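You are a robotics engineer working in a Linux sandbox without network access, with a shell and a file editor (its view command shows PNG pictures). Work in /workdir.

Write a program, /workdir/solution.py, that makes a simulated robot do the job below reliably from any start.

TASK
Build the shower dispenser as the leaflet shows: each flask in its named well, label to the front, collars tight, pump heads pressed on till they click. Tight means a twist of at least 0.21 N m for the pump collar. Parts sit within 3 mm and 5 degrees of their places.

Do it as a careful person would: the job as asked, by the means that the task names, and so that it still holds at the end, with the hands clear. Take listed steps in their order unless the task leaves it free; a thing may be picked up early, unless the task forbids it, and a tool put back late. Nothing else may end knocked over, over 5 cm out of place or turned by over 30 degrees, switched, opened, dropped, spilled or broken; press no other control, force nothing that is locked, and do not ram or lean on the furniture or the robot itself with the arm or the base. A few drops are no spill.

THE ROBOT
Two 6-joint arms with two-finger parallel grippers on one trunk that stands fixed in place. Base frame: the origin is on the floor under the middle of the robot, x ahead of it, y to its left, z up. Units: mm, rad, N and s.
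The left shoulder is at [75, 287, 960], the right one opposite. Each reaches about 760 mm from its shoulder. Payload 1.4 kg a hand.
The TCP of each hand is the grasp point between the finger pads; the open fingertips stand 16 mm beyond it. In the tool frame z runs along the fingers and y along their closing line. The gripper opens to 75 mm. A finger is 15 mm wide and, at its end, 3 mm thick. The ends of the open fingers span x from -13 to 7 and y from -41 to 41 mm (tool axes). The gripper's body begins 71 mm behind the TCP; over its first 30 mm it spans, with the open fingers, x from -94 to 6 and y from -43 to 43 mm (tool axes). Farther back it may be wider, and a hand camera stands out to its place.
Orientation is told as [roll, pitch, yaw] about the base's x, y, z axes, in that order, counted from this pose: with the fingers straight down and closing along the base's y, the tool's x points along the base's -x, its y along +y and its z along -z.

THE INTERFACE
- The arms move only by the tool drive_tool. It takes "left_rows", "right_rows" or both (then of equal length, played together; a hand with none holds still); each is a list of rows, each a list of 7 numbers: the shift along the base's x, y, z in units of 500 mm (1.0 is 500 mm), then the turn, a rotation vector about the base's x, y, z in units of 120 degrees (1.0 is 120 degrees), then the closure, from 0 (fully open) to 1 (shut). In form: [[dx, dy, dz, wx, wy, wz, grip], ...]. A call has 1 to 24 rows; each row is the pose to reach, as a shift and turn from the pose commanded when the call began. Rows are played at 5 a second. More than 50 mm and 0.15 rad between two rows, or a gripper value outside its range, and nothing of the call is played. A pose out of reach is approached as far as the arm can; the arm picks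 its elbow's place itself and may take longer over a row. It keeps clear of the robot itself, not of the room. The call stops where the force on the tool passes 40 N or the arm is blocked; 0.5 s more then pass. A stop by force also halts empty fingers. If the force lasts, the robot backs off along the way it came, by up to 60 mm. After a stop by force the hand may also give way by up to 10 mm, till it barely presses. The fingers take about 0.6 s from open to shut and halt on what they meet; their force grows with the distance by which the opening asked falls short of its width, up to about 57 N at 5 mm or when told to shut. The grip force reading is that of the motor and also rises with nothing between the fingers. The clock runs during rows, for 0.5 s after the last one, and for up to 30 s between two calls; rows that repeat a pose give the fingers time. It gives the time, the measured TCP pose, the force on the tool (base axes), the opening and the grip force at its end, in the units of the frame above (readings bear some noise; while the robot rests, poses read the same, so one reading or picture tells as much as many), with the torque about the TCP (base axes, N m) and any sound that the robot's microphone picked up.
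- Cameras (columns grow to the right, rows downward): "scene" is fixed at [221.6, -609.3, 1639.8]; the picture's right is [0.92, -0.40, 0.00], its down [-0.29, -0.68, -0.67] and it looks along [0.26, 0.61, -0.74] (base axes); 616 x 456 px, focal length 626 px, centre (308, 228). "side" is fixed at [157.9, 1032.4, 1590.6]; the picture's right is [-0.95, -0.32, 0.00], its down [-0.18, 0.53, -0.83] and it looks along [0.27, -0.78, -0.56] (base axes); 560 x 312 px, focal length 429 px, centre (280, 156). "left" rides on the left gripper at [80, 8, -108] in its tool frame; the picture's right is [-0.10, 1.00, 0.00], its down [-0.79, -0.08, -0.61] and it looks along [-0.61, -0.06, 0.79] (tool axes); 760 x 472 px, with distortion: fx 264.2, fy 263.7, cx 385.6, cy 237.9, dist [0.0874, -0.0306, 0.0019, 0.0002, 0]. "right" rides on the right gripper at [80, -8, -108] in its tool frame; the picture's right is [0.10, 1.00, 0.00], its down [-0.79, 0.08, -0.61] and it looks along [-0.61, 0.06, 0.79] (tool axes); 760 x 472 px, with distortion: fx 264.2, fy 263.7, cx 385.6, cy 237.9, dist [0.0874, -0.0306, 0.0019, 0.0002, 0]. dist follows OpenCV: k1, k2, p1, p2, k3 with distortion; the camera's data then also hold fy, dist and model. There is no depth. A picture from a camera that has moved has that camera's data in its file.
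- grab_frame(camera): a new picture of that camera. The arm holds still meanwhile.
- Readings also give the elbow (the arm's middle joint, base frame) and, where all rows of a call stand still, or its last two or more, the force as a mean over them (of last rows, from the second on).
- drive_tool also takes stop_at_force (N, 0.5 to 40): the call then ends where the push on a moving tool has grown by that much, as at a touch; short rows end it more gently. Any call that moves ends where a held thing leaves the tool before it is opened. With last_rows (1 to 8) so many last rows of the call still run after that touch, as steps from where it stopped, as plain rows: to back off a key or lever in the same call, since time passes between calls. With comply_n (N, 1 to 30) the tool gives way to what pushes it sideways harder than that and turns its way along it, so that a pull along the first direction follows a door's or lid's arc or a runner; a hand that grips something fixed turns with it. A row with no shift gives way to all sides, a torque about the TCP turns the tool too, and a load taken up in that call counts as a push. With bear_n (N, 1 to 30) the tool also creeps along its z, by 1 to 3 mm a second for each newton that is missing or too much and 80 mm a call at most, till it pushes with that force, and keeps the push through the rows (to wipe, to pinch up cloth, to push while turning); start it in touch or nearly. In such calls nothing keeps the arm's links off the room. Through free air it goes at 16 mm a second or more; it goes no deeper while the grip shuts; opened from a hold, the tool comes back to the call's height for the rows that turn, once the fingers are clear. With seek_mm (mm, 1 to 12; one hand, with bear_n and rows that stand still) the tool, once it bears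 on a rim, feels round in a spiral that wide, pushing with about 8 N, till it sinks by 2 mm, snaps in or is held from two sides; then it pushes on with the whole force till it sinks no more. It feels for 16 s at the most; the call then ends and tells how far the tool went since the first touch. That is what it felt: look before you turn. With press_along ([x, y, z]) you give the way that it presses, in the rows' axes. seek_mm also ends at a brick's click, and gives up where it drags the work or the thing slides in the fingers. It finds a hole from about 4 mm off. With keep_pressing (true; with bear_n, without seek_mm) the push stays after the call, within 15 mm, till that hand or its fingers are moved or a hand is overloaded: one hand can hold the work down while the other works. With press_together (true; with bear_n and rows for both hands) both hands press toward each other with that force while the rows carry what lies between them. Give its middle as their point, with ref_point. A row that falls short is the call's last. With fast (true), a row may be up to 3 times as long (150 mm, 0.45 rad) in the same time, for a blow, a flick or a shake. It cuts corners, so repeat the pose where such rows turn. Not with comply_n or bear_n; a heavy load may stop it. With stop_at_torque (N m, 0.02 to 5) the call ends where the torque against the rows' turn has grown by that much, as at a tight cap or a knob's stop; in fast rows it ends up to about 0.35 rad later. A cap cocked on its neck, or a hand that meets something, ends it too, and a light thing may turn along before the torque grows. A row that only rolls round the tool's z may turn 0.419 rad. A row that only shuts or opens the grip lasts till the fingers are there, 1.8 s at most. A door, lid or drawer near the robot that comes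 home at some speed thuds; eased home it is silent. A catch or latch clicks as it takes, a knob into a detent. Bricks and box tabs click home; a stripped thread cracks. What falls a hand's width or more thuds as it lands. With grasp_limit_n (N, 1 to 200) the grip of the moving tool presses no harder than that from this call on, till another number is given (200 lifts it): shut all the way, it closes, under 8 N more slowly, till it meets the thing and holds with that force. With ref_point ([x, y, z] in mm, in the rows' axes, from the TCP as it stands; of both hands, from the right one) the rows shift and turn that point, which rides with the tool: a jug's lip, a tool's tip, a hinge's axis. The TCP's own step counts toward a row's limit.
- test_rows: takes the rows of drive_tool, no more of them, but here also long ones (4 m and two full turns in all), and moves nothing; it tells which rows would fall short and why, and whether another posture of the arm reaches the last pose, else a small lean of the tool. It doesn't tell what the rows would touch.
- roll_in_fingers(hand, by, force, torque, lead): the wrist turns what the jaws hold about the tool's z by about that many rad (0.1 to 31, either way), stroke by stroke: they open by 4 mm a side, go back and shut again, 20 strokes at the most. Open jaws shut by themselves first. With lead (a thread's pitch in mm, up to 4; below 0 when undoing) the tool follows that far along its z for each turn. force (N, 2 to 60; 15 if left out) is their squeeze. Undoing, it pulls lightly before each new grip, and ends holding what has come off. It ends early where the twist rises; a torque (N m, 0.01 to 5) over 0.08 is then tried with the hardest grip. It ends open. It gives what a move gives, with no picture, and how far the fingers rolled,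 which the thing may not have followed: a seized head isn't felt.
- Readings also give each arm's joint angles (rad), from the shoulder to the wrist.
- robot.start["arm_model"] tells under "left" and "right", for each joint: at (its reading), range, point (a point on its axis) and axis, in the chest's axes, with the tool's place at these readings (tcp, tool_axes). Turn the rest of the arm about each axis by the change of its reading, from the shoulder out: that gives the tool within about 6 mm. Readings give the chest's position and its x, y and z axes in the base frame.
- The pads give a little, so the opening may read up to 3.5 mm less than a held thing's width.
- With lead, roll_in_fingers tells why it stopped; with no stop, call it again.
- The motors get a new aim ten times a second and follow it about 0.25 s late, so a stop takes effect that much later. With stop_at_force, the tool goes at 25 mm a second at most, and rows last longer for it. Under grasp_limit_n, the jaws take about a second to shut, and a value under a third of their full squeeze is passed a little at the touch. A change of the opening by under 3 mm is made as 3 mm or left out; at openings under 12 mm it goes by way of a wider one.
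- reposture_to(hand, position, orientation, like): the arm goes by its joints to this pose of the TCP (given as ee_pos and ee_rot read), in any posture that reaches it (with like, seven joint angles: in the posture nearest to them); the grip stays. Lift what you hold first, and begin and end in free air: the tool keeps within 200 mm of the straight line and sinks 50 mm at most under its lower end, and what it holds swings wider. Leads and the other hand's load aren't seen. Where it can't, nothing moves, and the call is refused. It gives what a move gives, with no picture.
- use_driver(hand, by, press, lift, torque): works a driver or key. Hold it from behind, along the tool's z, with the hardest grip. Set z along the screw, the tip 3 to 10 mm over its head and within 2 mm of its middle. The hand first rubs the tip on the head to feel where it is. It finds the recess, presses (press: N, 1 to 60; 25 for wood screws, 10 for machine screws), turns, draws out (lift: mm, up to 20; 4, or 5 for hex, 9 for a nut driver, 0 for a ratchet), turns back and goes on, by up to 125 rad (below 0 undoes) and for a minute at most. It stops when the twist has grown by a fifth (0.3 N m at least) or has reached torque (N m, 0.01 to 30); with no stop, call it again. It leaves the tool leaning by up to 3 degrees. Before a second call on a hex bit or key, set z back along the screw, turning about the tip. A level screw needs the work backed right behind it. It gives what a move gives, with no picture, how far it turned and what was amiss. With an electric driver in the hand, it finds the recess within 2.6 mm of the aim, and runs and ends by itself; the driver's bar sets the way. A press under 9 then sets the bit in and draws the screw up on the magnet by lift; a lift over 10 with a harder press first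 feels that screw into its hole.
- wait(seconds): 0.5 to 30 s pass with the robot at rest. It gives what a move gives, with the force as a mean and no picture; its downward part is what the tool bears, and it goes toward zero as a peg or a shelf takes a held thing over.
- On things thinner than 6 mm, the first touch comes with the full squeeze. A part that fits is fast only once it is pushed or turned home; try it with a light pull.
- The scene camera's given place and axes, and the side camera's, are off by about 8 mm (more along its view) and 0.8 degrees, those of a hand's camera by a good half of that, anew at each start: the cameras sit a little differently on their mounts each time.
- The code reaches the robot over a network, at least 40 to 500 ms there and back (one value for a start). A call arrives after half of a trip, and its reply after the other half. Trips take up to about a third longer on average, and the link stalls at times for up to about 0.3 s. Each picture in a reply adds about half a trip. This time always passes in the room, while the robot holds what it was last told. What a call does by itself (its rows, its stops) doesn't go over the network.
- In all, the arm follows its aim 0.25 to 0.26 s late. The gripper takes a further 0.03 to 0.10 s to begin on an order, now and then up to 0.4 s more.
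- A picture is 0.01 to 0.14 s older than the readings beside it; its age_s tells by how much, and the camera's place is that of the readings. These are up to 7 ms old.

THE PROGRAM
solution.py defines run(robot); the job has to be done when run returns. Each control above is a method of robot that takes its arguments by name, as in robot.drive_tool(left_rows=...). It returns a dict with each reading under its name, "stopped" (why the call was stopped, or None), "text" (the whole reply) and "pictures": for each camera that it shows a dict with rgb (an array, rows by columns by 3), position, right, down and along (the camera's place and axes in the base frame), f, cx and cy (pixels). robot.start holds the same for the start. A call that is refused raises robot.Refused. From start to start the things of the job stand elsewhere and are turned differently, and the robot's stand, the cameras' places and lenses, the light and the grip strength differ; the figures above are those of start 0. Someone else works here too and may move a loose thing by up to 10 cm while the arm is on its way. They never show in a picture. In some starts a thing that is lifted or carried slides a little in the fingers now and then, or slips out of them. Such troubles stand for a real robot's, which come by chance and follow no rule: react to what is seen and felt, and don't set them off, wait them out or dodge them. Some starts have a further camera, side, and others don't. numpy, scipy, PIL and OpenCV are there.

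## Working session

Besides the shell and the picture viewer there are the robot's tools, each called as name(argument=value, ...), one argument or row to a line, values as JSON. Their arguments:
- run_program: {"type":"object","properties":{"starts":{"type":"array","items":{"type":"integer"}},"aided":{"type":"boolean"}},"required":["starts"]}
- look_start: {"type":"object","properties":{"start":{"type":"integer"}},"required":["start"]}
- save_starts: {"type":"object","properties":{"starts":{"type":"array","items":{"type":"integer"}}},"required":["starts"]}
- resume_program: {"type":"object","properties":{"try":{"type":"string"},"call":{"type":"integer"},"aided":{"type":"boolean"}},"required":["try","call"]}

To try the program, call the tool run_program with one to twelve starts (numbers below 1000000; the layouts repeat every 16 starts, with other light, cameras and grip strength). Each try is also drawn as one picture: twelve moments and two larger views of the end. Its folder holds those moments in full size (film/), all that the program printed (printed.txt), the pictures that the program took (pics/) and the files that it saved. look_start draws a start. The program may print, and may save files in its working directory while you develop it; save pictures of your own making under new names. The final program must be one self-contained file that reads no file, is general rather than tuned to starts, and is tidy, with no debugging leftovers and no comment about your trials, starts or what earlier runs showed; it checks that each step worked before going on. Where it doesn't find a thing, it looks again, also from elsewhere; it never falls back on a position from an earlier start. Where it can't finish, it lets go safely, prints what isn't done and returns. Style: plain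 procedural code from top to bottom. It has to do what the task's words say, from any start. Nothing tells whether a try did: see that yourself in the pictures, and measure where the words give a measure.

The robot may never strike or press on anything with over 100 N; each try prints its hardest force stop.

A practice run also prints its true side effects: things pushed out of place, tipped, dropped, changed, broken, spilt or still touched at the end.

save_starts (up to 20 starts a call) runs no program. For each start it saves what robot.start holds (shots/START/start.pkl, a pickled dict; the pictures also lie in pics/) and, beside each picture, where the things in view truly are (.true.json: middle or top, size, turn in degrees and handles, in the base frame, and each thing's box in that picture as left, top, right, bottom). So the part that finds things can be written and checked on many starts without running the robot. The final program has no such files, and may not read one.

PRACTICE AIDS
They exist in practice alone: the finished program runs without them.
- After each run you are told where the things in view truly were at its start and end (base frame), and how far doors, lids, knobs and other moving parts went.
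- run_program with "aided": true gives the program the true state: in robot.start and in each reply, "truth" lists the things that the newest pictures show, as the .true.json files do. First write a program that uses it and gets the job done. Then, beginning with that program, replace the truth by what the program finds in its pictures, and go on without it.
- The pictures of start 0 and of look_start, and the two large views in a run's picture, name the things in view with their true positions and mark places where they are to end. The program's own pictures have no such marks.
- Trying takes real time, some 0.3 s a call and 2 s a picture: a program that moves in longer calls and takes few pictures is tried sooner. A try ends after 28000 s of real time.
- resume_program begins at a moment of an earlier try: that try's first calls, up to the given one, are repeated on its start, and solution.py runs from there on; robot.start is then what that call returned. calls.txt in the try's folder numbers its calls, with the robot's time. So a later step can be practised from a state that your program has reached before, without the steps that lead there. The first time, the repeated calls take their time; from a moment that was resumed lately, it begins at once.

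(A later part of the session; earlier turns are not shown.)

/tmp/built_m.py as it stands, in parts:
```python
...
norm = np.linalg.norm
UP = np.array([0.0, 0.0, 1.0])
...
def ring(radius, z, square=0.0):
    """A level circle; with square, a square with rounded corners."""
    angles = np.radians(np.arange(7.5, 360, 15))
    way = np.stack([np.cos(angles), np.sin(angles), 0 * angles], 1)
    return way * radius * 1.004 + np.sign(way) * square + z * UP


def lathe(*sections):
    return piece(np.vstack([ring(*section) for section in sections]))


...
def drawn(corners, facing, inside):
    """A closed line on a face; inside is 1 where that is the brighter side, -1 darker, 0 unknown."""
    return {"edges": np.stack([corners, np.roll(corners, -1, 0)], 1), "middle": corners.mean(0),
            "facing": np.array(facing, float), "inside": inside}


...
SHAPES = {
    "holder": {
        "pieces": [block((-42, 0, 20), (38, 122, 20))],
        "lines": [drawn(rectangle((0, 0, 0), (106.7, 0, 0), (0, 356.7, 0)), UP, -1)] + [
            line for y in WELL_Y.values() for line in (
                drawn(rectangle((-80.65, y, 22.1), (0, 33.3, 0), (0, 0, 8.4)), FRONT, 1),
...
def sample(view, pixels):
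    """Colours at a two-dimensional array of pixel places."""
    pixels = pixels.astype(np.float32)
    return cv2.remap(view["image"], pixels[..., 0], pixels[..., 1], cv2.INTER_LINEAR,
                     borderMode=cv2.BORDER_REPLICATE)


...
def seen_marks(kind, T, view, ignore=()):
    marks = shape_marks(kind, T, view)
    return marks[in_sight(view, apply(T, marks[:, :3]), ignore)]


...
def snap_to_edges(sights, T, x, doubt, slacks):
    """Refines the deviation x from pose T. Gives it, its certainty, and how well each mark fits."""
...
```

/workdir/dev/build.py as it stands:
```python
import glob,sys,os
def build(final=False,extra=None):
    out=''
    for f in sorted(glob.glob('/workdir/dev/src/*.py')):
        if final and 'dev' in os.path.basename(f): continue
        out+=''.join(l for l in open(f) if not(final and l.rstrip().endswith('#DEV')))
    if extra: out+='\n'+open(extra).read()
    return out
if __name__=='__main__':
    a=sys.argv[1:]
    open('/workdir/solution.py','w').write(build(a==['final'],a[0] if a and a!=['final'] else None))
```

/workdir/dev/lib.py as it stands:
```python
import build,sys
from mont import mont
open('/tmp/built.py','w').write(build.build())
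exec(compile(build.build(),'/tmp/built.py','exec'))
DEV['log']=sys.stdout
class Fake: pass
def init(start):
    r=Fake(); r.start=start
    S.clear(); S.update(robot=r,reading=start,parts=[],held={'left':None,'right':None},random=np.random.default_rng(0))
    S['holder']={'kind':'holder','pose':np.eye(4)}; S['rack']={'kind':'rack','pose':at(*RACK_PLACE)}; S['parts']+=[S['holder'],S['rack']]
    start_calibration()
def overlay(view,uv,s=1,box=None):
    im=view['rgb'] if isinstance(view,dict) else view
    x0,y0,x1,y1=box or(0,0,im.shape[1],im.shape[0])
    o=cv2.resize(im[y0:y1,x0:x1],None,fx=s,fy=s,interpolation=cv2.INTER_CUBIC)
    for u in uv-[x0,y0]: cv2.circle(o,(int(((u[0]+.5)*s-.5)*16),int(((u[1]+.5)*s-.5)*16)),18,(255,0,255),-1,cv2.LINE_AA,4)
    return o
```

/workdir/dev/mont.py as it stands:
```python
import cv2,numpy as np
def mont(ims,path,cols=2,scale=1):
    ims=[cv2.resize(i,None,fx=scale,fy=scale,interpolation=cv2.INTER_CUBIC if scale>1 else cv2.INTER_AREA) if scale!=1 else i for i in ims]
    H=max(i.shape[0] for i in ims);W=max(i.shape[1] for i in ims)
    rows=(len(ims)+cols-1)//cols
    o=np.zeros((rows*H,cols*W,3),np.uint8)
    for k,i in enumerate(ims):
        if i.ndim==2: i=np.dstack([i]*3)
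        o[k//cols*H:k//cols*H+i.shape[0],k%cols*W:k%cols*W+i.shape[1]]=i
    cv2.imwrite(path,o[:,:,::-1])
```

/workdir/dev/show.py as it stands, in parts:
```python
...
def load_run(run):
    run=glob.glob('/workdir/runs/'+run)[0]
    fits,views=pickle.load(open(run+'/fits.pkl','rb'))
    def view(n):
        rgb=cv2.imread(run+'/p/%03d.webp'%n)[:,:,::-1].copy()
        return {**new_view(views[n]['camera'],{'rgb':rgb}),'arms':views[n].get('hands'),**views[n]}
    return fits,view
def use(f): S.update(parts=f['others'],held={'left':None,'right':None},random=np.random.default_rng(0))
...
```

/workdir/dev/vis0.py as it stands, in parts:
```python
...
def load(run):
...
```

```bash
cd /workdir/dev && grep -E "STOCK|search collar" ../runs/015_start41/log.txt | cut -c1-330 | head -8; ./seg 015_start41 294 316 'cal|watch|stem|head|spout' | cut -c1-230; ./seg 015_start41 348 360 'cal|watch|stem|head|spout' | cut -c1-230
```

```text
[8|77s] STOCK [('shampoo', -65.0, 200.0, 0, 0.55, -0.03, 0.0, -0.12), ('shower gel', -59.0, 295.0, 132, 0.0, 0.0, -0.25, -0.27), ('conditioner', 30.0, 255.0, 0, 0.55, -0.04, 0.0, -0.07)]
[16|164s] search collar [(66.0, -270.0, 11.0, 0, 0, 0.47), (-10.0, -255.0, 11.0, 0, 0, 0.43), (-78.0, -255.0, 11.0, 0, 0, 0.38), (-78.0, -255.0, 11.0, 0, 0, 0.38), (81.0, -324.0, 11.0, 0, 0, 0.28), (7.0, -320.0, 11.0, 0, 0, 0.23)]
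[16|165s] STOCK [('stem', -79.0, -190.0, 0), ('stem', -10.0, -190.0, 0), ('stem', 58.0, -190.0, 0), ('head', 5.0, -321.0, 0), ('head', -82.0, -344.0, -96), ('head', 73.0, -320.0, 0), ('collar', 66.0, -270.0, 0), ('collar', -10.0, -255.0, 0), ('collar', -78.0, -255.0, 0)]
[310|968s] search collar [(66.0, -270.0, 11.0, 0, 0, 0.53), (66.0, -270.0, 11.0, 0, 180, 0.41), (65.0, -265.0, 16.0, -79, 90, 0.3), (2.0, -323.0, 16.0, -140, 90, 0.28), (68.0, -320.0, 11.0, 0, 180, 0.23), (70.0, -323.0, 16.0, 28, 90, 0.23)]
[310|969s] STOCK [('head', 5.0, -321.0, 0), ('head', -82.0, -344.0, -97), ('head', 73.0, -320.0, 0), ('collar', 66.0, -270.0, 0)]
[323|1018s] search collar [(66.0, -270.0, 11.0, 0, 0, 0.55), (66.0, -270.0, 11.0, 0, 180, 0.43), (61.0, -268.0, 16.0, 149, 90, 0.28), (1.0, -322.0, 16.0, -132, 90, 0.26), (63.0, -275.0, 16.0, -119, 90, 0.25), (1.0, -324.0, 16.0, -66, 90, 0.25)]
[323|1018s] STOCK [('head', 5.0, -321.0, 0), ('head', -82.0, -344.0, -97), ('head', 73.0, -321.0, 0), ('collar', 66.0, -270.0, 0)]
[336|1065s] search collar [(66.0, -270.0, 11.0, 0, 0, 0.53), (66.0, -270.0, 11.0, 0, 180, 0.42), (61.0, -268.0, 16.0, 149, 90, 0.28), (1.0, -321.0, 16.0, -132, 90, 0.27), (61.0, -268.0, 16.0, -29, 90, 0.26), (2.0, -325.0, 16.0, 111, 90, 0.25)]
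[294] r 1 [-40.6 -0.5 147.1] 29.5 33.9 lag [1.9 1.2 1.2 0.1] F [-0.2,0.5,-0.7] Tz -0.01 w 45 0 
[295] r 5 [-62.4 -12.6 186.7] 29.6 33.9 lag [2.5 1.6 -1.9 0.1] F [1.9,1.8,0.1] Tz 0 w 45 0 
[297] fit#68 collar [94,95] dx [0.3 1.2 -1.3 -0.4 -1.1 0] -> [-39.7 1.2 119.7 -1.1 0.4 -0.3] 0.51
[297] SITS collar [0.31 1.16 0.74 -0.37 -1.08 0] [([-39,1,130],17,0)]
[297] grip right shower gel collar 34.02
[297] TAKE collar right -30 30
[298] r 15 [42.4 -255 68.1] -29.8 30 lag [4.3 -0.5 1.2 0.4] F [2.7,0.5,-0.3] Tz -0.02 w 45 0 
[299] r 1 [41.5 -254.6 66.6] -29.7 29.9 lag [3.4 -0.1 -0.3 0.4] F [0.5,0,0.6] Tz 0 w 51 0 
[300] fit#69 collar [96] dx [-0.9 0 0 -0 -0 0] -> [64.9 -270.2 0.1 -0 0 0] 0.28
[300] TROUBLE the collar is no longer its place
[304] r 6 [-87.5 -199.8 178.2] -38.3 24.8 lag [3.6 4 -1 0.5] F [2,1.4,0.1] Tz 0.06 w 51 0 
[305] r 1 [-88.3 -199.7 178.5] -38.7 24.8 lag [-0.8 0.1 0.3 -0.5] F [1.3,0.3,0.5] Tz -0.02 w 75 0 
[307] r 7 [-115.6 -281.9 177.1] 6.4 25 lag [-1.3 -2.4 -1.2 -0.7] F [3.1,0.7,1.2] Tz -0.07 w 75 0 
[309] r 8 [-76.7 -358.7 179.4] 56.7 25.3 lag [-2.2 -2.7 -0.5 -0.6] F [-0.2,0.9,-1.7] Tz -0.02 w 75 0 
[310] fit#73 rack [97,98,99,100,101] dx [0.1 -0 0.1 0 -0 0] -> [-9.9 -190 0.1 -0 -0 -0] 0.61
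[310] search collar [(66,-270,11,0,0,0.53),(66,-270,11,0,180,0.41),(65,-265,16,-79,90,0.3),(2,-323,16,-140,90,0.28),(68,-320,11,0,180,0.23),(70,-323,16,28,90,0.23)]
[310] fit#74 collar [97,98,99,100,101] dx [-0 -0 0 -0 -0 -0] -> [65.7 -270.1 0.1 -0 0 -0] 0.53
[310] grip right shower gel collar 33.8
[310] TAKE collar right -30 30
[311] r 13 [41.1 -261 67.3] -29.8 30.1 lag [-2.1 -3.4 1.7 -0.4] F [-2.7,-0.8,0.3] Tz 0.06 w 75 0 
[312] r 1 [42 -260.8 67.3] -29.7 29.8 lag [-1.2 -3.3 1.7 -0.3] F [-1.7,0,-0.2] Tz -0.02 w 51 0 
[313] fit#75 collar [102] dx [-0.5 -0.4 0 -0 -0 0] -> [65.2 -270.5 0.1 -0 0 0] 0.25
[313] TROUBLE the collar is no longer its place
[348] r 8 [-74.2 -360 179.9] 56.7 24.9 lag [-1 -3.9 0.3 -0.5] F [-2.7,0.5,-1.2] Tz 0.02 w 75 0 
[349] fit#91 rack [115,116,117,118,119] dx [-0 -0 0.1 0 -0 0] -> [-10 -190 0.3 -0.1 -0.1 -0] 0.62
[349] search collar [(66,-270,11,0,0,0.55),(66,-270,11,0,180,0.43),(2,-322,16,-141,90,0.31),(64,-265,16,-80,90,0.3),(60,-268,16,135,90,0.25),(2,-325,16,-68,90,0.25)]
[349] fit#92 collar [115,116,117,118,119] dx [-0 -0 0 -0 -0 -0] -> [65.8 -270.1 0.1 -0 0 -0] 0.55
[349] grip right shower gel collar 33.93
[349] TAKE collar right -30 30
[350] r 13 [44.8 -260.8 65.6] -29.4 30.1 lag [0.2 -4.5 0.7 0.1] F [-3.7,-1,0.3] Tz 0.04 w 75 0 
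[351] r 1 [44.1 -261 64.9] -29.8 30.1 lag [-0.5 -4.7 0 -0.3] F [1,0.7,-0.6] Tz 0.01 w 51 0 
[352] fit#93 collar [120] dx [0.4 -0.3 0 -0 -0 0] -> [66.2 -270.4 0.1 -0 0 -0] 0.34
[353] r 1 [41.8 -255.5 65.1] -30 29.9 lag [0.2 -4.3 0.4 -0.3] F [1.2,1.8,0.3] Tz -0.01 w 51 0 
[354] r 4 [56.6 -264.1 30.1] -30.4 30.2 lag [-2.4 -2 2 -0.6] F [2.6,0.2,-1] Tz -0.05 w 51 0 
[355] r 1 [58.4 -265.9 27.8] -30 30.3 lag [-3.2 -1.5 1.3 -0.6] F [-2,0.8,-0.3] Tz -0.02 w 51 0 
[356] fit#94 collar [121] dx [-0.4 0 0 -0 -0 0] -> [65.8 -270.4 0.1 -0.1 0 -0] 0.38
[357] r 1 [63.1 -269 21.7] -30 30.1 lag [-2.5 -2.1 1.5 -0.7] F [-2.9,0.6,1] Tz -0.02 w 51 0 
[358] r 1 [63.2 -269.2 21.4] -29.7 30.1 lag [-2.3 -2.3 1.2 -0.3] F [0.4,0,0.4] Tz -0.03 w 32.2 26 
[359] r 7 [61.7 -271 70.4] -29.8 30 lag [-1.6 -1.8 -1 -0.2] F [-0.5,0.4,-0.7] Tz -0.04 w 32.2 26 
[360] l 3 [-148.8 32 240.8] -50.3 55 lag [-4.4 -1.6 -1.8 -0.1] F [-1.8,0.6,-0.1] Tz -0.03 w 75 0 
```

```bash
cd /workdir/dev && cat src/30_see.py
```

```text
# ---------------------------------------------------------------- fitting shapes to pictures
# A view is a picture with its camera's pose and the arms' solids at that moment. A mark is a
# point on an edge of a shape: rows of (point, next point along the edge, next point across it
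# toward the brighter side, 1 if that side is known).

def project(view, points):
    X = (points - view["pose"][:3, 3]) @ view["pose"][:3, :3]
    depth = np.maximum(X[..., 2], 1.0)
    x, y = X[..., 0] / depth, X[..., 1] / depth
    k1, k2, p1, p2, k3 = view.get("dist", np.zeros(5))
    r = np.minimum(x * x + y * y, 3.0)
    gain = 1 + r * (k1 + r * (k2 + r * k3))
    u = view["f"] * (x * gain + 2 * p1 * x * y + p2 * (r + 2 * x * x)) + view["cx"] - 0.5
    v = view.get("fy", view["f"]) * (y * gain + p1 * (r + 2 * y * y) + 2 * p2 * x * y) + view["cy"] - 0.5
    return np.stack([u, v], -1)


def sample(view, pixels):
    """Colours at a two-dimensional array of pixel places."""
    pixels = pixels.astype(np.float32)
    return cv2.remap(view["image"], pixels[..., 0], pixels[..., 1], cv2.INTER_LINEAR,
                     borderMode=cv2.BORDER_REPLICATE)


def crossed(points, eye, solids, behind=False):
    """Which lines of sight meet a solid in front of their point (with behind: or beyond it)."""
    hit = np.zeros(len(points), bool)
    for planes in solids:
        here, there = points @ planes[:, :3].T + planes[:, 3], planes[:, :3] @ eye + planes[:, 3]
        if not behind and ((here > 0).all(0) & (there > 0)).any():
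            continue
        slope = np.where(abs(there - here) < 1e-9, 1e-9, there - here)
        enter = np.where(slope < 0, -here / slope, -9.0 if behind else 0.0).max(1, initial=-9.0 if behind else 0.0)
        hit |= enter < np.where(slope > 0, -here / slope, 1.0).min(1, initial=1.0)
    return hit


def in_sight(view, points, ignore=()):
    """Which points lie in the picture and are hidden by no hand and no part."""
    eye, pixels = view["pose"][:3, 3], project(view, points)
    inside = ((pixels > 3) & (pixels < np.array(view["image"].shape[1::-1]) - 4)).all(1)
    inside &= (points - eye) @ view["pose"][:3, 2] > 25
    solids = list(view["arms"])
    for part in parts_but(ignore):
        solids += placed(SHAPES[part["kind"]]["pieces"], pose_of(part))
    inside[inside] = ~crossed(points[inside] + 1.5 * unit(eye - points[inside]), eye, solids)
    return inside


def marks_along(edges, middle, eye, spacing, inside):
    way = edges[:, 1] - edges[:, 0]
    ray = unit(edges.mean(1) - eye)
    lengths = norm(way - ray * (way * ray).sum(1, keepdims=True), axis=1)
    ends = np.cumsum(lengths)
    steps = np.arange(spacing / 2, lengths.sum(), spacing)
    k = np.searchsorted(ends, steps)
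    points = edges[k, 1] - way[k] * ((ends[k] - steps) / lengths[k])[:, None]
    across = 0.5 * unit(middle - points) * (inside or -1)
    return np.column_stack([points, points + 0.5 * unit(way[k]), points + across, np.full(len(k), abs(inside))])


def moved_marks(T, marks):
    return np.column_stack([apply(T, marks[:, :9].reshape(-1, 3)).reshape(-1, 9), marks[:, 9]])


def shape_marks(kind, T, view):
    """Marks, in the shape's own frame, on the outline and the lines that it shows at pose T."""
    shape, eye = SHAPES[kind], apply(inv(T), view["pose"][:3, 3])
    found = []
    for one in shape["pieces"]:
        lit = one["faces"] @ np.r_[eye, 1] > 0
        middle = one["points"].mean(0)
        marks = marks_along(one["edges"][lit[:, 0] != lit[:, 1]], middle, eye, shape["spacing"], shape["inside"])
        outward = unit(np.cross(marks[:, 3:6] - marks[:, :3], marks[:, :3] - eye))
        outward *= np.sign(((marks[:, :3] - middle) * outward).sum(1, keepdims=True))
        others = [other["planes"] for other in shape["pieces"] if other is not one]
        found.append(marks[~crossed(marks[:, :3] + 0.7 * outward, eye, others, behind=True)])
    for line in shape["lines"]:
        if unit(eye - line["middle"]) @ line["facing"] > 0.2:
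            found.append(marks_along(line["edges"], line["middle"], eye, shape["spacing"], line["inside"]))
    return np.vstack(found)


def seen_marks(kind, T, view, ignore=()):
    marks = shape_marks(kind, T, view)
    return marks[in_sight(view, apply(T, marks[:, :3]), ignore)]


def marks_in_picture(view, T, marks):
    """Pixel places of marks and the edges' normals there."""
    pixels = project(view, apply(T, marks[:, :9].reshape(-1, 3, 3)))
    normals = unit(pixels[:, 1] - pixels[:, 0])[:, ::-1] * [-1, 1]
    flip = ((pixels[:, 2] - pixels[:, 0]) * normals).sum(1) < 0
    return pixels[:, 0], np.where(flip[:, None], -normals, normals)


def edge_maps(view, spread):
    """How much edge lies within spread pixels, for 16 signed and 8 unsigned directions."""
    if spread not in view["maps"]:
        image = cv2.GaussianBlur(view["image"], (0, 0), 0.8)
        gx, gy = cv2.Sobel(image, -1, 1, 0) / 8, cv2.Sobel(image, -1, 0, 1) / 8
        channel = (gx * gx + gy * gy).argmax(2)[..., None]
        gx, gy = (np.take_along_axis(g, channel, 2)[..., 0] for g in (gx, gy))
        size = np.hypot(gx, gy) + 1e-6
        strength = size ** 2 / (size ** 2 + (2 + 0.03 * image.max(2)) ** 2)
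        maps = []
        for angle in np.arange(16, dtype=np.float32) * np.pi / 8:
            one = strength * cv2.pow(np.maximum(gx * np.cos(angle) + gy * np.sin(angle), 0) / size, 12)
            maps.append(cv2.dilate(one, np.ones((spread + 1, spread + 1)))[::spread // 2, ::spread // 2])
        maps += [np.maximum(maps[k], maps[k + 8]) for k in range(8)]
        maps = [cv2.GaussianBlur(one, (0, 0), 1.0) - 0.6 * cv2.blur(one, (13, 13)) for one in maps]
        view["maps"][spread] = np.pad(np.array(maps, np.float16), ((0, 0), (1, 1), (1, 1)))
    return view["maps"][spread]


def edge_score(view, pixels, normals, signed, spread):
    """Sum of the edge under each set of marks; pixels has one row of places for each set."""
    maps = edge_maps(view, spread)
    way = np.round(np.arctan2(normals[:, 1], normals[:, 0]) * 8 / np.pi).astype(int) % 16
    cells = (pixels / (spread // 2) + 1.5).astype(int)
    return maps[np.where(signed > 0, way, 16 + way % 8), np.clip(cells[..., 1], 0, maps.shape[1] - 1),
                np.clip(cells[..., 0], 0, maps.shape[2] - 1)].sum(-1, dtype=np.float32)


def edges_across(view, pixels, normals, signed):
    """Places and strengths of the picture's edges on a short line across each mark."""
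    steps = np.arange(-7, 7.1, 0.5)
    line = pixels[:, None] + steps[:, None] * normals[:, None]
    along = normals[:, None, ::-1] * [-1, 1]
    colours = sum(sample(view, line + k * along) for k in (-1.5, -0.5, 0.5, 1.5)) / 4
    slope = 2 * ndimage.gaussian_filter1d(colours, 1.2, axis=1, order=1)
    size = np.sqrt((slope ** 2).mean(2)) * ((signed[:, None] == 0) | (slope @ [2, 1, 0] > 0))
    strength = size ** 2 / (size ** 2 + (1.5 + 0.015 * colours.max(2).mean(1, keepdims=True)) ** 2)
    strength *= np.sqrt(size / (ndimage.maximum_filter1d(size, 11, axis=1) + 1e-6))
    before, here, after = size[:, 2:-4], size[:, 3:-3], size[:, 4:-2]
    places = steps[3:-3] + 0.25 * np.clip((before - after) / np.minimum(before - 2 * here + after, -1e-6), -1, 1)
    return places, strength[:, 3:-3] * ((here >= before) & (here > after))


def pixel_rates(view, T, marks):
    """How the marks move in the picture as the shape shifts and turns in its own frame."""
    pixels = [project(view, apply(T @ from_six(0.01 * x), marks[:, :3])) for x in np.eye(7, 6, -1)]
    return np.stack(pixels[1:], -1) * 100 - pixels[0][..., None] * 100


def guesses(sights, T, doubt):
    """Searches the range of doubt for deviations from pose T at which the marks lie on edges."""
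    values, vectors = np.linalg.eigh(doubt)
    root = vectors * np.sqrt(np.maximum(values, 0))
    thinned = []
    for view, marks in sights:
        marks = marks[::len(marks) // 200 + 1]
        thinned.append((view, *marks_in_picture(view, T, marks), marks[:, 9], pixel_rates(view, T, marks) @ root))
    across = np.vstack([np.einsum("ni,nik->nk", normals, rates) for _, _, normals, _, rates in thinned])
    values, ways = np.linalg.eigh(across.T @ across / len(across))
    reach = np.sqrt(np.maximum(values, 1e-9))

    def score(trials, spread):
        total = sum(edge_score(view, pixels + np.tensordot(trials, rates, (-1, -1)), normals, signed, spread)
                    for view, pixels, normals, signed, rates in thinned)
        return total / len(across) - 0.002 * (trials ** 2).sum(-1)

    best = 1.2 * S["random"].normal(size=(3000 if reach.max() > 5 else 600, 6))
    for spread in [size for size in (8, 4) if size < 1.5 * reach.max()] + [2]:
        best = best[np.argsort(-score(best, spread))[:5 * spread]]
        for shrink in (1.0, 1.4, 1.8, 2.2):
            sizes = np.minimum(0.5, 0.5 * spread / reach / shrink)
            trials = best[:, None] + (S["random"].normal(size=(len(best), 25, 6)) * sizes) @ ways.T
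            trials[:, 0] = best
            best = trials[np.arange(len(best)), score(trials, spread).argmax(1)]
    return best[np.argsort(-score(best, 2))[:3]] @ root.T


def snap_to_edges(sights, T, x, doubt, slacks):
    """Refines the deviation x from pose T. Gives it, its certainty, and how well each mark fits."""
    prior = inv(doubt)
    for slack in slacks:
        pose, rates, places, strengths = T @ from_six(x), [], [], []
        for view, marks in sights:
            pixels, normals = marks_in_picture(view, pose, marks)
            rates.append(np.einsum("ni,nik->nk", normals, pixel_rates(view, pose, marks)))
            found = edges_across(view, pixels, normals, marks[:, 9])
            places.append(found[0])
            strengths.append(found[1])
        rates, places, strengths = np.vstack(rates), np.vstack(places), np.vstack(strengths)
        step, rows = np.zeros(6), np.arange(len(rates))
        for _ in range(4):
            weights = strengths / (1 + ((places - (rates @ step)[:, None]) / slack) ** 2) ** 2
            nearest = weights.argmax(1)
            weights = weights[rows, nearest]
            certainty = (rates.T * weights) @ rates + prior
            step = np.linalg.solve(certainty, (rates.T * weights) @ places[rows, nearest] - prior @ x)
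        x = to_six(from_six(x) @ from_six(step))
    return x, certainty, weights


def fit(marks_at, T, views, doubt):
    """Fits a shape that is expected at pose T to the views; marks_at(pose, view) gives its marks.

    Gives the deviation in the shape's frame, the doubt left and the share of marks that lie on edges.
    """
    def sights_at(pose):
        return [(view, marks) for view in views for marks in [marks_at(pose, view)] if len(marks) >= 12]

    sights = sights_at(T)
    if not sights:
        return np.zeros(6), doubt, 0.0
    results = [snap_to_edges(sights, T, x, doubt, (2.0, 1.3, 0.9)) for x in [np.zeros(6), *guesses(sights, T, doubt)]]
    x = max(results, key=lambda result: result[2].sum() - 0.3 * result[0] @ inv(doubt) @ result[0])[0]
    x, certainty, weights = snap_to_edges(sights_at(T @ from_six(x)) or sights, T, x, doubt, (1.3, 0.9, 0.7))
    return x, inv(certainty), weights.sum() / (len(weights) + 10)


def fit_part(kind, T, views, spread, ignore=()):
    """The pose near T at which a part fits the views best, and how well it fits.

    spread gives the likely deviations in the part's frame: six numbers, or rows of such.
    """
    spread = np.diag(spread) if np.ndim(spread) == 1 else spread
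    x, _, match = fit(lambda pose, view: seen_marks(kind, pose, view, ignore), T, views, spread.T @ spread)
    note("fit", kind, T, x, match, views, ignore, spread)  #DEV
    return T @ from_six(x), match


def calibrate(view, pose_for, marks_at, least):
    """Corrects the calibration from a fixed shape in the view; pose_for(errors) is the camera's pose."""
    for widen in (0.0, 0.0, 1.0, 0.0):
        pose = view["pose"] = pose_for(S["errors"])
        rates = np.array([to_six(pose @ inv(pose_for(S["errors"] + 1e-3 * step))) * 1e3
                          for step in np.eye(len(S["errors"]))]).T
        prior = S["doubt"] + widen * S["first doubt"]
        doubt = rates @ prior @ rates.T
        x, left, match = fit(marks_at, np.eye(4), [view], doubt)
        note("cal", view, widen, to_six(inv(pose) @ inv(from_six(x)) @ pose), match)  #DEV
        if match < least:
            continue
        gain = prior @ rates.T @ inv(doubt)
        S["errors"], S["doubt"] = S["errors"] + gain @ x, prior
        if norm(x[3:]) < 1.0:
            S["doubt"] = prior - gain @ (doubt - left) @ gain.T
            view["pose"] = pose_for(S["errors"])
            return True
    view["pose"] = pose_for(S["errors"])
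    return False


def new_view(camera, picture):
    return {**picture, "camera": camera, "image": picture["rgb"].astype(np.float32), "maps": {}, "arms": []}


def find_fingers(view):
    """Finds from the open fingers' outline how a hand's camera sits on its mount."""
    hand, marks = view["camera"], []
    for (a, b, outside), side in itertools.product(FINGER_OUTLINE, (1, -1)):
        points = (np.linspace(a, b, 16) + [0, opening(hand) / 2, 0]) * [1, side, 1]
        marks.append(np.column_stack([points, points + 0.5 * unit(points[-1] - points[0]),
                                      points + [0, 0.5 * side * outside, 0], np.ones(16)]))
    calibrate(view, lambda errors: mount_pose(hand, errors), lambda *_: np.vstack(marks), 0.5)


def locate(view):
    """Finds the camera's pose from the board, the holder and the rack."""
    camera = view["camera"]
    if camera in HANDS:
        # What the arm's model leaves unexplained fades as the arm moves away from its last picture.
        distance, angle = apart(read_pose(camera), S["looked from"][camera])
        S["looked from"][camera] = read_pose(camera)
        keep, rest = np.exp(-0.03 - distance / 200 - angle / 50), S["slots"]["rest", camera]
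        S["errors"][rest] *= keep
        S["doubt"][rest] *= keep
        S["doubt"][:, rest] *= keep
        S["doubt"][rest, rest] += (1 - keep ** 2) * np.diag(REST_SPREAD ** 2)

    def kit_marks(pose, _):
        view["arms"] = arm_solids("left") + arm_solids("right")
        return np.vstack([moved_marks(part["pose"], seen_marks(part["kind"], part["pose"], view))
                          for part in (S["holder"], S["rack"])])

    view["located"] = calibrate(view, lambda errors: camera_pose(camera, errors), kit_marks, 0.45)
    view["arms"] = arm_solids("left") + arm_solids("right")
    return view


def look(camera):
    return locate(new_view(camera, S["robot"].grab_frame(camera=camera)["pictures"][camera]))


def scan(kind, views, poses, reach, step, spread, ignore=()):
    """Slides the shape around each of the poses. Gives (score, pose) of each one's best place, best first."""
    line = np.arange(-reach, reach + 0.1, step)
    shifts = np.array([(x, y, 0) for x in line for y in line])
    results = []
    for T in poses:
        total, count = np.zeros(len(shifts)), 40
        for view in views:
            marks = seen_marks(kind, T, view, ignore)
            if len(marks):
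                normals = marks_in_picture(view, T, marks)[1]
                pixels = project(view, apply(T, marks[:, :3]) + shifts[:, None])
                total += edge_score(view, pixels, normals, marks[:, 9], spread)
                count += len(marks)
        results.append((total.max() / count, at(*shifts[total.argmax()]) @ T))
    return sorted(results, key=lambda result: -result[0])


def find_board(view):
    """Searches a view for the board, anywhere on the table in front of the robot. Tells whether it is there."""
    board, before = S["slots"]["board"], (S["errors"].copy(), S["doubt"].copy())
    view["pose"] = camera_pose(view["camera"], S["errors"])
    poses = [at(0, y, 0, yaw) for y in (-170, 170) for yaw in np.arange(-30, 31, 2)]
    T = board_pose(S["errors"]) @ scan("holder", [view], poses, 170, 10, 8, S["parts"])[0][1]
    S["errors"][board] = [*T[:3, 3], yaw_of(T)]
    if not locate(view)["located"]:
        S["errors"], S["doubt"] = before
    return view["located"]
```

```bash
cd /workdir/dev && cat show.py; ./seg 015_start35 464 480 'cal|watch|stem|spout' | cut -c1-230; python show.py 015_start41:69,75,93,94
```

```text
from lib import *
import glob
def load_run(run):
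    run=glob.glob('/workdir/runs/'+run)[0]
    fits,views=pickle.load(open(run+'/fits.pkl','rb'))
    def view(n):
        rgb=cv2.imread(run+'/p/%03d.webp'%n)[:,:,::-1].copy()
        return {**new_view(views[n]['camera'],{'rgb':rgb}),'arms':views[n].get('hands'),**views[n]}
    return fits,view
def use(f): S.update(parts=f['others'],held={'left':None,'right':None},random=np.random.default_rng(0))
def crop(v,kind,T,size=370,draw=True,pad=12):
    uv=marks_in_picture(v,T,seen_marks(kind,T,v))[0]
    al=project(v,apply(T,np.vstack([p['points'] for p in SHAPES[kind]['pieces']])))
    al=np.clip(al,0,v['rgb'].shape[1::-1])
    c=(al.min(0)+al.max(0))/2; h=int((al.max(0)-al.min(0)).max()/2+pad)
    x0,y0=np.maximum((c-h).astype(int),0)
    o=overlay(v,uv if draw else uv[:0],size/(2*h),(x0,y0,x0+2*h,y0+2*h))
    return o[::-1,::-1].copy() if v['camera'] in HANDS else o
if __name__=='__main__':
    ims=[]; pad=int(os.environ.get('PAD',12))
    for a in sys.argv[1:]:
        run,ks=a.split(':'); fits,view=load_run(run)
        for k in ks.split(','):
            f=fits[int(k)]; use(f)
            for n in f['views']:
                o=crop(view(n),f['kind'],f['T'],pad=pad); cv2.putText(o,'%s #%s p%d %.2f'%(run,k,n,f['match']),(3,14),0,.5,(0,255,255)); ims.append(o)
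    mont(ims,'/workdir/v/a.png',min(4,len(ims)))
[464] r 1 [-67.4 -324 23.6] 31.3 55 lag [1.8 0.6 0.2 0.3] F [-1.9,-0.5,1.7] Tz 0.03 w 45 0 
[465] r 1 [-65.7 -325.2 25] 30.8 55.1 lag [2.8 -0.3 0.3 0.1] F [-0.7,-0.8,0.1] Tz -0.03 w 45 0 
[466] r 1 [-65.9 -324.2 25.3] 31 55.1 lag [2.5 0.7 0.6 0.3] F [0.5,1.4,0.5] Tz 0.02 w 26.7 52 
[467] r 7 [-64.6 -322.2 77.2] 31.2 55 lag [1.2 2 1.9 0.2] F [-0.9,0.1,-1.3] Tz 0.01 w 26.7 52 
[468] l 13 [-28.7 222.7 271.2] -29 45 lag [-2.2 1.5 -1.2 -0.1] F [0.3,-0.4,1.2] Tz -0.06 w 42.9 0 
[469] l 1 [-28.7 222.7 271.6] -29 45 lag [-2.2 1.5 -0.8 -0.1] F [0.1,-0.2,0.4] Tz 0.01 w 75 0 
[470] r 19 [-41.6 77.8 201] 29.8 54.9 lag [2.6 1.7 4.6 0.2] F [-0.2,0.9,-0.2] Tz -0.04 w 26.7 53 
[472] fit#92 head [128,129] dx [1.3 0.8 -0.2 -0.6 1.3 -0.5] -> [-36.4 79.5 174.6 1.5 1.1 -0.7] 0.23
[472] fit#93 head [128,129] dx [1.3 0.8 -0.2 -0.9 1.7 -0.6] -> [-36.4 79.5 174.5 1.9 1.3 -0.8] 0.22
[472] TROUBLE the head can't be made out in the fingers
[474] l 1 [-28 221.3 269] -29.3 45.1 lag [-3.4 0.8 -1.1 -0.2] F [-1.6,-0.6,-1.3] Tz -0.01 w 75 0 
[476] fit#94 head [130,131] dx [1.4 0.8 -0 -0.1 0.3 0.2] -> [-36.2 79.7 174.8 0.5 0.6 0.1] 0.26
[476] fit#95 head [130,131] dx [1.3 0.8 -0.1 -0.4 0.8 0.2] -> [-36.2 79.6 174.7 1 0.9 0.1] 0.26
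[476] fit#96 flask [130,131] dx [0.8 -0.5 0.1 0 0 0.2] -> [-39.7 79.7 7.8 -0.2 -0.2 -0.3] 0.52
[477] r 1 [-44.7 76.1 189.3] 29.6 55.5 lag [0.1 -1.2 -3.9 0.1] F [2.2,1.9,0.5] Tz 0.02 w 26.7 53 
[478] r 1 [-45.9 77.7 192.9] 29.4 56.4 lag [-1 -0.8 -4.3 -0.1] F [2.7,2.7,-0.6] Tz 0.01 w 26.7 52 
[480] fit#97 head [132,133] dx [0.3 0.2 0.1 0.3 -0.5 -3.8] -> [-39.2 80.6 166.7 -1 -0.2 -4.5] 0.31
[480] neck 132 [-2.2 -0.6 0.7] 0.43
[480] neck 133 [-1.1 2.6 0.7] 0.4
```

View /workdir/v/a.png

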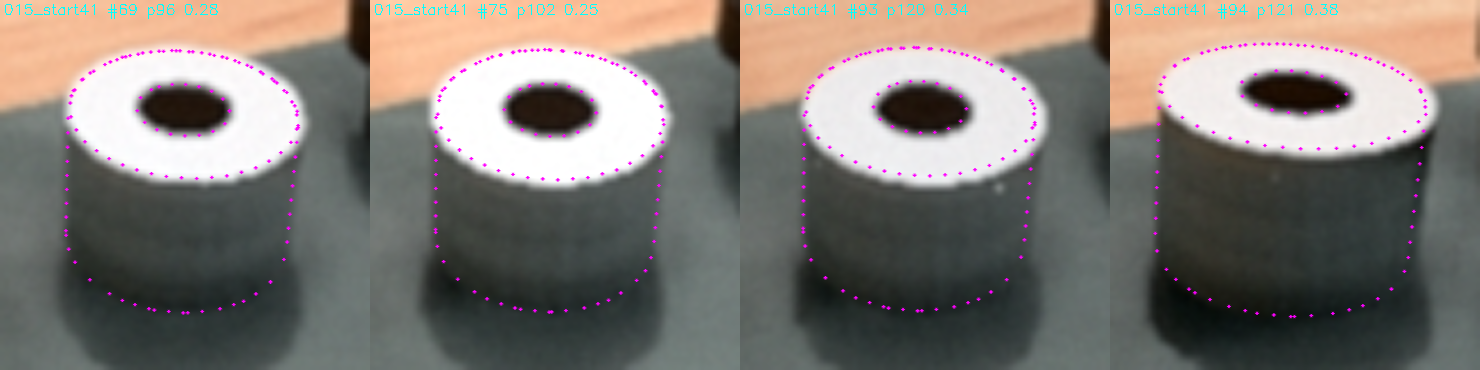

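```bash
cd /workdir/dev && python show.py 015_start35:92,97 && cat lib.py && cat > t_m.py <<'E'
from lib import *
import glob,collections
D=collections.defaultdict(list)
for run in sorted(glob.glob('/workdir/runs/01[45]_*')):
    fits,views=pickle.load(open(run+'/fits.pkl','rb'))
    for k,f in enumerate(fits):
        cat=(f['kind'],'held' if f['held'] else 'seat' if abs(f['T'][1,3])<100 and abs(f['T'][0,3]+40)<8 else 'loose',min(len(f['views']),3))
        D[cat].append((round(float(f['match']),2),run[-11:].replace('_start','_').split('/')[-1],k))
for c in sorted(D):
    m=np.array([x[0] for x in D[c]]); print(c,len(m),np.percentile(m,[5,25,50,95]).round(2),' '.join('%.2f@%s#%d'%x for x in sorted(D[c])[:5]))
E
python t_m.py
```

```text
import build,sys
from mont import mont
open('/tmp/built.py','w').write(build.build())
exec(compile(build.build(),'/tmp/built.py','exec'))
DEV['log']=sys.stdout
class Fake: pass
def init(start):
    r=Fake(); r.start=start
    S.clear(); S.update(robot=r,reading=start,parts=[],held={'left':None,'right':None},random=np.random.default_rng(0))
    S['holder']={'kind':'holder','pose':np.eye(4)}; S['rack']={'kind':'rack','pose':at(*RACK_PLACE)}; S['parts']+=[S['holder'],S['rack']]
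    start_calibration()
def overlay(view,uv,s=1,box=None):
    im=view['rgb'] if isinstance(view,dict) else view
    x0,y0,x1,y1=box or(0,0,im.shape[1],im.shape[0])
    o=cv2.resize(im[y0:y1,x0:x1],None,fx=s,fy=s,interpolation=cv2.INTER_CUBIC)
    for u in uv-[x0,y0]: cv2.circle(o,(int(((u[0]+.5)*s-.5)*16),int(((u[1]+.5)*s-.5)*16)),18,(255,0,255),-1,cv2.LINE_AA,4)
    return o
('collar', 'held', 1) 1 [0.45 0.45 0.45 0.45] 0.45@014_31#56
('collar', 'held', 2) 242 [0.33 0.41 0.48 0.6 ] 0.25@015_31#55 0.27@015_31#56 0.29@015_18#46 0.29@015_18#47 0.29@015_18#60
('collar', 'loose', 1) 150 [0.31 0.4  0.45 0.56] 0.12@014_18#50 0.25@015_41#75 0.25@015_41#87 0.26@015_41#81 0.28@015_31#62
('collar', 'loose', 2) 117 [0.08 0.13 0.16 0.29] 0.05@014_26#272 0.06@014_26#277 0.07@014_26#231 0.07@014_26#276 0.07@014_26#278
('collar', 'loose', 3) 61 [0.38 0.47 0.52 0.62] 0.29@014_20#10 0.30@014_26#16 0.32@014_20#11 0.38@015_41#12 0.39@014_31#63
('collar', 'seat', 1) 720 [0.26 0.31 0.34 0.41] 0.19@015_39#80 0.20@015_21#65 0.22@015_39#93 0.23@014_18#107 0.23@014_26#330
('collar', 'seat', 2) 71 [0.39 0.45 0.48 0.56] 0.25@015_18#50 0.35@014_26#316 0.37@015_18#51 0.39@014_20#82 0.39@015_29#70
('flask', 'held', 1) 6 [0.38 0.41 0.45 0.55] 0.38@015_41#32 0.40@015_26#25 0.43@015_41#25 0.47@015_29#25 0.51@014_26#35
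('flask', 'held', 2) 122 [0.37 0.41 0.48 0.57] 0.29@015_41#37 0.30@015_38#16 0.34@015_38#15 0.35@014_31#6 0.36@015_26#31
('flask', 'loose', 1) 169 [0.41 0.47 0.52 0.66] 0.35@014_21#5 0.38@015_26#26 0.38@015_38#14 0.38@015_41#33 0.39@015_21#14
('flask', 'loose', 2) 14 [0.14 0.15 0.17 0.4 ] 0.13@014_24#20 0.14@014_24#22 0.14@014_24#24 0.15@014_24#19 0.15@014_24#21
('flask', 'loose', 3) 60 [0.52 0.56 0.6  0.72] 0.48@015_34#2 0.49@015_38#2 0.52@015_26#2 0.52@015_32#2 0.53@014_24#2
('flask', 'seat', 2) 205 [0.38 0.47 0.51 0.59] 0.23@014_33#110 0.25@015_18#118 0.28@014_18#132 0.32@014_26#216 0.32@014_26#364
('head', 'held', 1) 4 [0.42 0.57 0.64 0.66] 0.38@014_18#143 0.64@015_20#98 0.64@015_20#109 0.66@014_4#99
('head', 'held', 2) 193 [0.32 0.4  0.46 0.64] 0.18@014_20#122 0.22@015_35#93 0.23@015_35#92 0.26@014_20#123 0.26@015_35#94
('head', 'loose', 1) 142 [0.36 0.51 0.61 0.73] 0.28@014_31#129 0.33@015_38#93 0.34@014_18#121 0.34@015_20#112 0.34@015_34#94
('head', 'loose', 2) 25 [0.05 0.1  0.15 0.55] 0.00@014_20#170 0.05@014_20#149 0.07@014_20#151 0.08@014_20#143 0.09@014_20#150
('head', 'loose', 3) 106 [0.26 0.55 0.6  0.71] 0.25@015_39#120 0.26@015_39#111 0.26@015_39#112 0.26@015_39#121 0.26@015_39#130
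('head', 'seat', 1) 1 [0.17 0.17 0.17 0.17] 0.17@014_20#138
('head', 'seat', 2) 64 [0.37 0.45 0.55 0.73] 0.27@014_20#130 0.33@014_20#131 0.35@015_26#100 0.37@015_20#95 0.40@014_31#134
('head', 'seat', 3) 4 [0.26 0.27 0.28 0.29] 0.26@015_34#109 0.27@015_34#115 0.28@015_34#104 0.29@015_34#112
('rack', 'loose', 3) 53 [0.44 0.59 0.65 0.74] 0.40@014_20#6 0.42@014_20#15 0.43@014_20#141 0.45@014_20#0 0.45@014_26#19
('stem', 'held', 2) 115 [0.39 0.42 0.45 0.52] 0.36@015_26#45 0.36@015_26#46 0.38@015_32#41 0.38@015_35#41 0.39@014_26#220
('stem', 'loose', 1) 138 [0.36 0.4  0.44 0.55] 0.31@014_31#22 0.32@014_30#38 0.32@014_31#28 0.32@015_31#33 0.33@015_32#30
('stem', 'loose', 2) 158 [0.11 0.14 0.17 0.28] 0.09@014_26#158 0.09@014_26#159 0.10@014_26#116 0.10@014_26#126 0.10@014_26#144
('stem', 'loose', 3) 87 [0.3  0.44 0.5  0.59] 0.25@014_26#13 0.28@014_26#9 0.29@014_20#2 0.29@014_26#17 0.29@014_26#20
('stem', 'seat', 1) 69 [0.31 0.35 0.4  0.47] 0.25@014_21#112 0.31@014_18#125 0.31@014_18#133 0.31@014_30#116 0.31@014_31#146
('stem', 'seat', 2) 69 [0.39 0.45 0.48 0.55] 0.38@014_31#26 0.39@014_26#212 0.39@015_29#42 0.39@015_31#37 0.40@014_27#20
```

View /workdir/v/a.png

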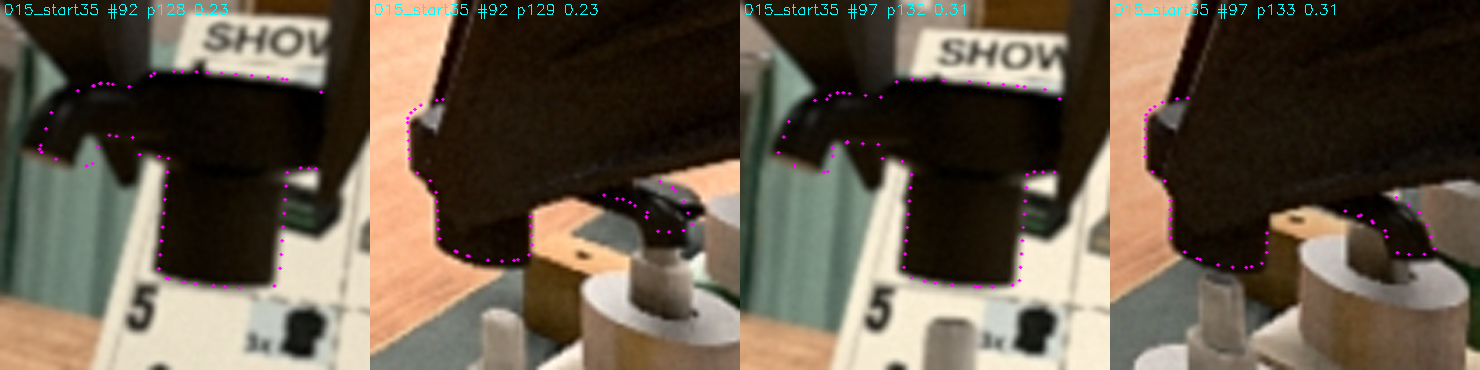

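```bash
cd /workdir/dev && cat > t_g.py <<'E'
from show import *
import lib,collections
def make(gamma,pre):
    def edges_across(view, pixels, normals, signed):
        steps = np.arange(-7, 7.1, 0.5)
        line = pixels[:, None] + steps[:, None] * normals[:, None]
        along = normals[:, None, ::-1] * [-1, 1]
        colours = sum(sample(view, line + k * along) for k in (-1.5, -0.5, 0.5, 1.5)) / 4
        slope = 2 * ndimage.gaussian_filter1d(colours, 1.2, axis=1, order=1)
        ok=((signed[:, None] == 0) | (slope @ [2, 1, 0] > 0))
        size = np.sqrt((slope ** 2).mean(2)) * ok
        strength = size ** 2 / (size ** 2 + (1.5 + 0.015 * colours.max(2).mean(1, keepdims=True)) ** 2)
        if not pre: strength *= np.sqrt(size / (ndimage.maximum_filter1d(size, 11, axis=1) + 1e-6))
        size=norm(ndimage.gaussian_filter1d(colours**gamma, 1.2, axis=1, order=1),axis=2)*ok
        if pre: strength *= (size / (ndimage.maximum_filter1d(size, 11, axis=1) + 1e-6))**pre
        before, here, after = size[:, 2:-4], size[:, 3:-3], size[:, 4:-2]
        places = steps[3:-3] + 0.25 * np.clip((before - after) / np.minimum(before - 2 * here + after, -1e-6), -1, 1)
        return places, strength[:, 3:-3] * ((here >= before) & (here > after))
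    return edges_across
V={'old':make(1,0),'g2.2':make(2.2,0),'g2.2p':make(2.2,.35),'g3p':make(3,.3)}
D=collections.defaultdict(list)
for run in ['015_start41','015_start35','015_start31','015_start18','015_start38','015_start21']:
    fits,view=load_run(run)
    for k,f in list(enumerate(fits))[::2]:
        cat=(f['kind'],'held' if f['held'] else 'seat' if abs(f['T'][1,3])<100 and abs(f['T'][0,3]+40)<8 else 'loose')
        use(f); vs=[view(n) for n in f['views']]; row=[];row2=[]
        sp=np.array(f['spread']); 
        for name,fn in V.items():
            lib.edges_across=fn
            sights=[(v,m) for v in vs for m in [seen_marks(f['kind'],f['T'],v)] if len(m)>=12]
            if not sights: break
            x,_,w=snap_to_edges(sights,f['T'],np.zeros(6),sp.T@sp,(1.3,.9,.7)); row.append(w.sum()/(len(w)+10))
            m=seen_marks('holder',np.eye(4),vs[-1])
            if len(m)>30:
                x,_,w=snap_to_edges([(vs[-1],m)],np.eye(4),np.zeros(6),np.diag([1,1,1,.1,.1,.1]),(1.3,.9,.7)); row2.append(w.sum()/(len(w)+10))
        if row: D[cat].append(row); D[(run,'')].append(row)
        if row2: D[('kit',run)].append(row2)
print(list(V))
for c in sorted(D):
    m=np.array(D[c]); print(c,len(m),'mean',m.mean(0),'min',m.min(0))
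E
time python t_g.py
```

```text
['old', 'g2.2', 'g2.2p', 'g3p']
('015_start18', '') 65 mean [0.47 0.43 0.44 0.41] min [0.27 0.24 0.25 0.23]
('015_start21', '') 56 mean [0.45 0.42 0.43 0.4 ] min [0.25 0.25 0.25 0.21]
('015_start31', '') 59 mean [0.45 0.42 0.43 0.41] min [0.25 0.26 0.27 0.25]
('015_start35', '') 58 mean [0.49 0.45 0.46 0.43] min [0.22 0.19 0.2  0.19]
('015_start38', '') 57 mean [0.49 0.45 0.46 0.44] min [0.29 0.3  0.3  0.3 ]
('015_start41', '') 77 mean [0.48 0.46 0.47 0.44] min [0.24 0.25 0.25 0.25]
('collar', 'held') 30 mean [0.44 0.41 0.42 0.39] min [0.25 0.27 0.28 0.27]
('collar', 'loose') 35 mean [0.48 0.51 0.52 0.52] min [0.31 0.28 0.29 0.31]
('collar', 'seat') 103 mean [0.38 0.35 0.36 0.35] min [0.24 0.24 0.25 0.23]
('flask', 'held') 20 mean [0.47 0.47 0.49 0.47] min [0.33 0.32 0.33 0.34]
('flask', 'loose') 35 mean [0.55 0.53 0.54 0.51] min [0.39 0.37 0.38 0.35]
('flask', 'seat') 18 mean [0.5  0.5  0.51 0.49] min [0.28 0.25 0.26 0.25]
('head', 'held') 30 mean [0.48 0.36 0.38 0.33] min [0.22 0.19 0.2  0.19]
('head', 'loose') 34 mean [0.61 0.52 0.53 0.46] min [0.38 0.35 0.36 0.31]
('head', 'seat') 8 mean [0.61 0.45 0.46 0.4 ] min [0.43 0.32 0.34 0.32]
('kit', '015_start18') 63 mean [0.68 0.63 0.64 0.62] min [0.49 0.49 0.49 0.45]
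('kit', '015_start21') 53 mean [0.66 0.62 0.63 0.6 ] min [0.45 0.45 0.46 0.45]
('kit', '015_start31') 57 mean [0.66 0.61 0.62 0.6 ] min [0.47 0.47 0.49 0.43]
('kit', '015_start35') 57 mean [0.69 0.63 0.64 0.61] min [0.56 0.46 0.47 0.44]
('kit', '015_start38') 55 mean [0.69 0.63 0.64 0.61] min [0.52 0.48 0.49 0.44]
('kit', '015_start41') 74 mean [0.68 0.64 0.65 0.63] min [0.47 0.44 0.45 0.44]
('stem', 'held') 19 mean [0.45 0.42 0.42 0.41] min [0.4  0.31 0.33 0.28]
('stem', 'loose') 30 mean [0.48 0.49 0.49 0.48] min [0.35 0.37 0.38 0.35]
('stem', 'seat') 10 mean [0.5  0.48 0.48 0.45] min [0.41 0.4  0.41 0.36]
real	0m33.294s
user	0m33.036s
sys	0m0.388s
```

```bash
cd /workdir/dev && cat > t_g.py <<'E'
from show import *
import lib,collections
def collar(R,H,r,dup=True):
    return {"pieces": [lathe((R, 0), (R, H))],
        "lines": [drawn(ring(r, H), UP, -1), drawn(ring(R-.1, H), UP, 0), drawn(ring(13.5, 0), -UP, 0), drawn(ring(R-.1, 0), -UP, 0)],
        "inside": 0, "spacing": 2.0, "width": 33.0, "height": 22.0}
V={k:collar(*k) for k in [(16.5,22,6.7),(16.75,22,6.7),(17,22,6.7),(17.25,22,6.7),(16.9,22.4,6.7),(16.9,21.6,6.7),(16.9,22,6.4),(16.9,22,7)]}
D=collections.defaultdict(list)
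for run in ['015_start41','015_start35','015_start31','015_start18','015_start38','015_start21','015_start29','015_start32']:
    fits,view=load_run(run)
    for k,f in list(enumerate(fits)):
        if f['kind']!='collar': continue
        cat=(f['kind'],'held' if f['held'] else 'seat' if abs(f['T'][1,3])<100 and abs(f['T'][0,3]+40)<8 else 'loose',min(3,len(f['views'])))
        if cat[1:]==('seat',1) and k%4: continue
        use(f); vs=[view(n) for n in f['views']]; row=[]
        sp=np.array(f['spread']); 
        for name,sh in V.items():
            SHAPES['collar']=sh
            sights=[(v,m) for v in vs for m in [seen_marks(f['kind'],f['T'],v)] if len(m)>=12]
            if not sights: break
            x,_,w=snap_to_edges(sights,f['T'],np.zeros(6),sp.T@sp,(1.3,.9,.7)); row.append(w.sum()/(len(w)+10))
        if row: D[cat].append(row); D[(run,'')].append(row)
print(list(V))
for c in sorted(D):
    m=np.array(D[c]); print(c,len(m),'mean',m.mean(0),'min',m.min(0))
E
time python t_g.py
```

```text
[(16.5, 22, 6.7), (16.75, 22, 6.7), (17, 22, 6.7), (17.25, 22, 6.7), (16.9, 22.4, 6.7), (16.9, 21.6, 6.7), (16.9, 22, 6.4), (16.9, 22, 7)]
('015_start18', '') 38 mean [0.43 0.5  0.52 0.5  0.49 0.53 0.52 0.52] min [0.27 0.25 0.27 0.24 0.26 0.29 0.27 0.27]
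('015_start21', '') 26 mean [0.43 0.5  0.54 0.52 0.5  0.51 0.53 0.53] min [0.25 0.35 0.4  0.32 0.35 0.36 0.4  0.4 ]
('015_start29', '') 34 mean [0.45 0.52 0.58 0.55 0.55 0.56 0.54 0.57] min [0.36 0.4  0.44 0.43 0.41 0.41 0.38 0.41]
('015_start31', '') 35 mean [0.4  0.46 0.49 0.45 0.45 0.49 0.48 0.48] min [0.25 0.28 0.27 0.25 0.24 0.27 0.26 0.26]
('015_start32', '') 29 mean [0.43 0.52 0.56 0.52 0.52 0.53 0.55 0.54] min [0.29 0.42 0.44 0.38 0.39 0.45 0.44 0.44]
('015_start35', '') 27 mean [0.45 0.55 0.58 0.54 0.54 0.57 0.58 0.57] min [0.34 0.45 0.44 0.38 0.36 0.4  0.44 0.44]
('015_start38', '') 28 mean [0.49 0.56 0.59 0.55 0.55 0.59 0.58 0.59] min [0.29 0.34 0.45 0.42 0.39 0.43 0.41 0.44]
('015_start41', '') 36 mean [0.44 0.51 0.55 0.53 0.52 0.52 0.54 0.53] min [0.25 0.33 0.3  0.27 0.28 0.32 0.31 0.31]
('collar', 'held', 2) 81 mean [0.44 0.49 0.49 0.46 0.47 0.48 0.48 0.49] min [0.25 0.28 0.27 0.25 0.24 0.27 0.26 0.26]
('collar', 'loose', 1) 52 mean [0.44 0.52 0.57 0.54 0.53 0.54 0.56 0.55] min [0.25 0.36 0.32 0.29 0.28 0.37 0.34 0.34]
('collar', 'loose', 3) 30 mean [0.52 0.59 0.65 0.66 0.63 0.61 0.64 0.61] min [0.38 0.47 0.55 0.57 0.54 0.51 0.54 0.5 ]
('collar', 'seat', 1) 64 mean [0.38 0.49 0.56 0.5  0.5  0.56 0.54 0.55] min [0.25 0.34 0.44 0.36 0.39 0.34 0.39 0.39]
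('collar', 'seat', 2) 26 mean [0.48 0.53 0.56 0.51 0.52 0.56 0.55 0.56] min [0.27 0.25 0.27 0.24 0.26 0.29 0.27 0.27]
real	0m20.927s
user	0m20.899s
sys	0m0.200s
```

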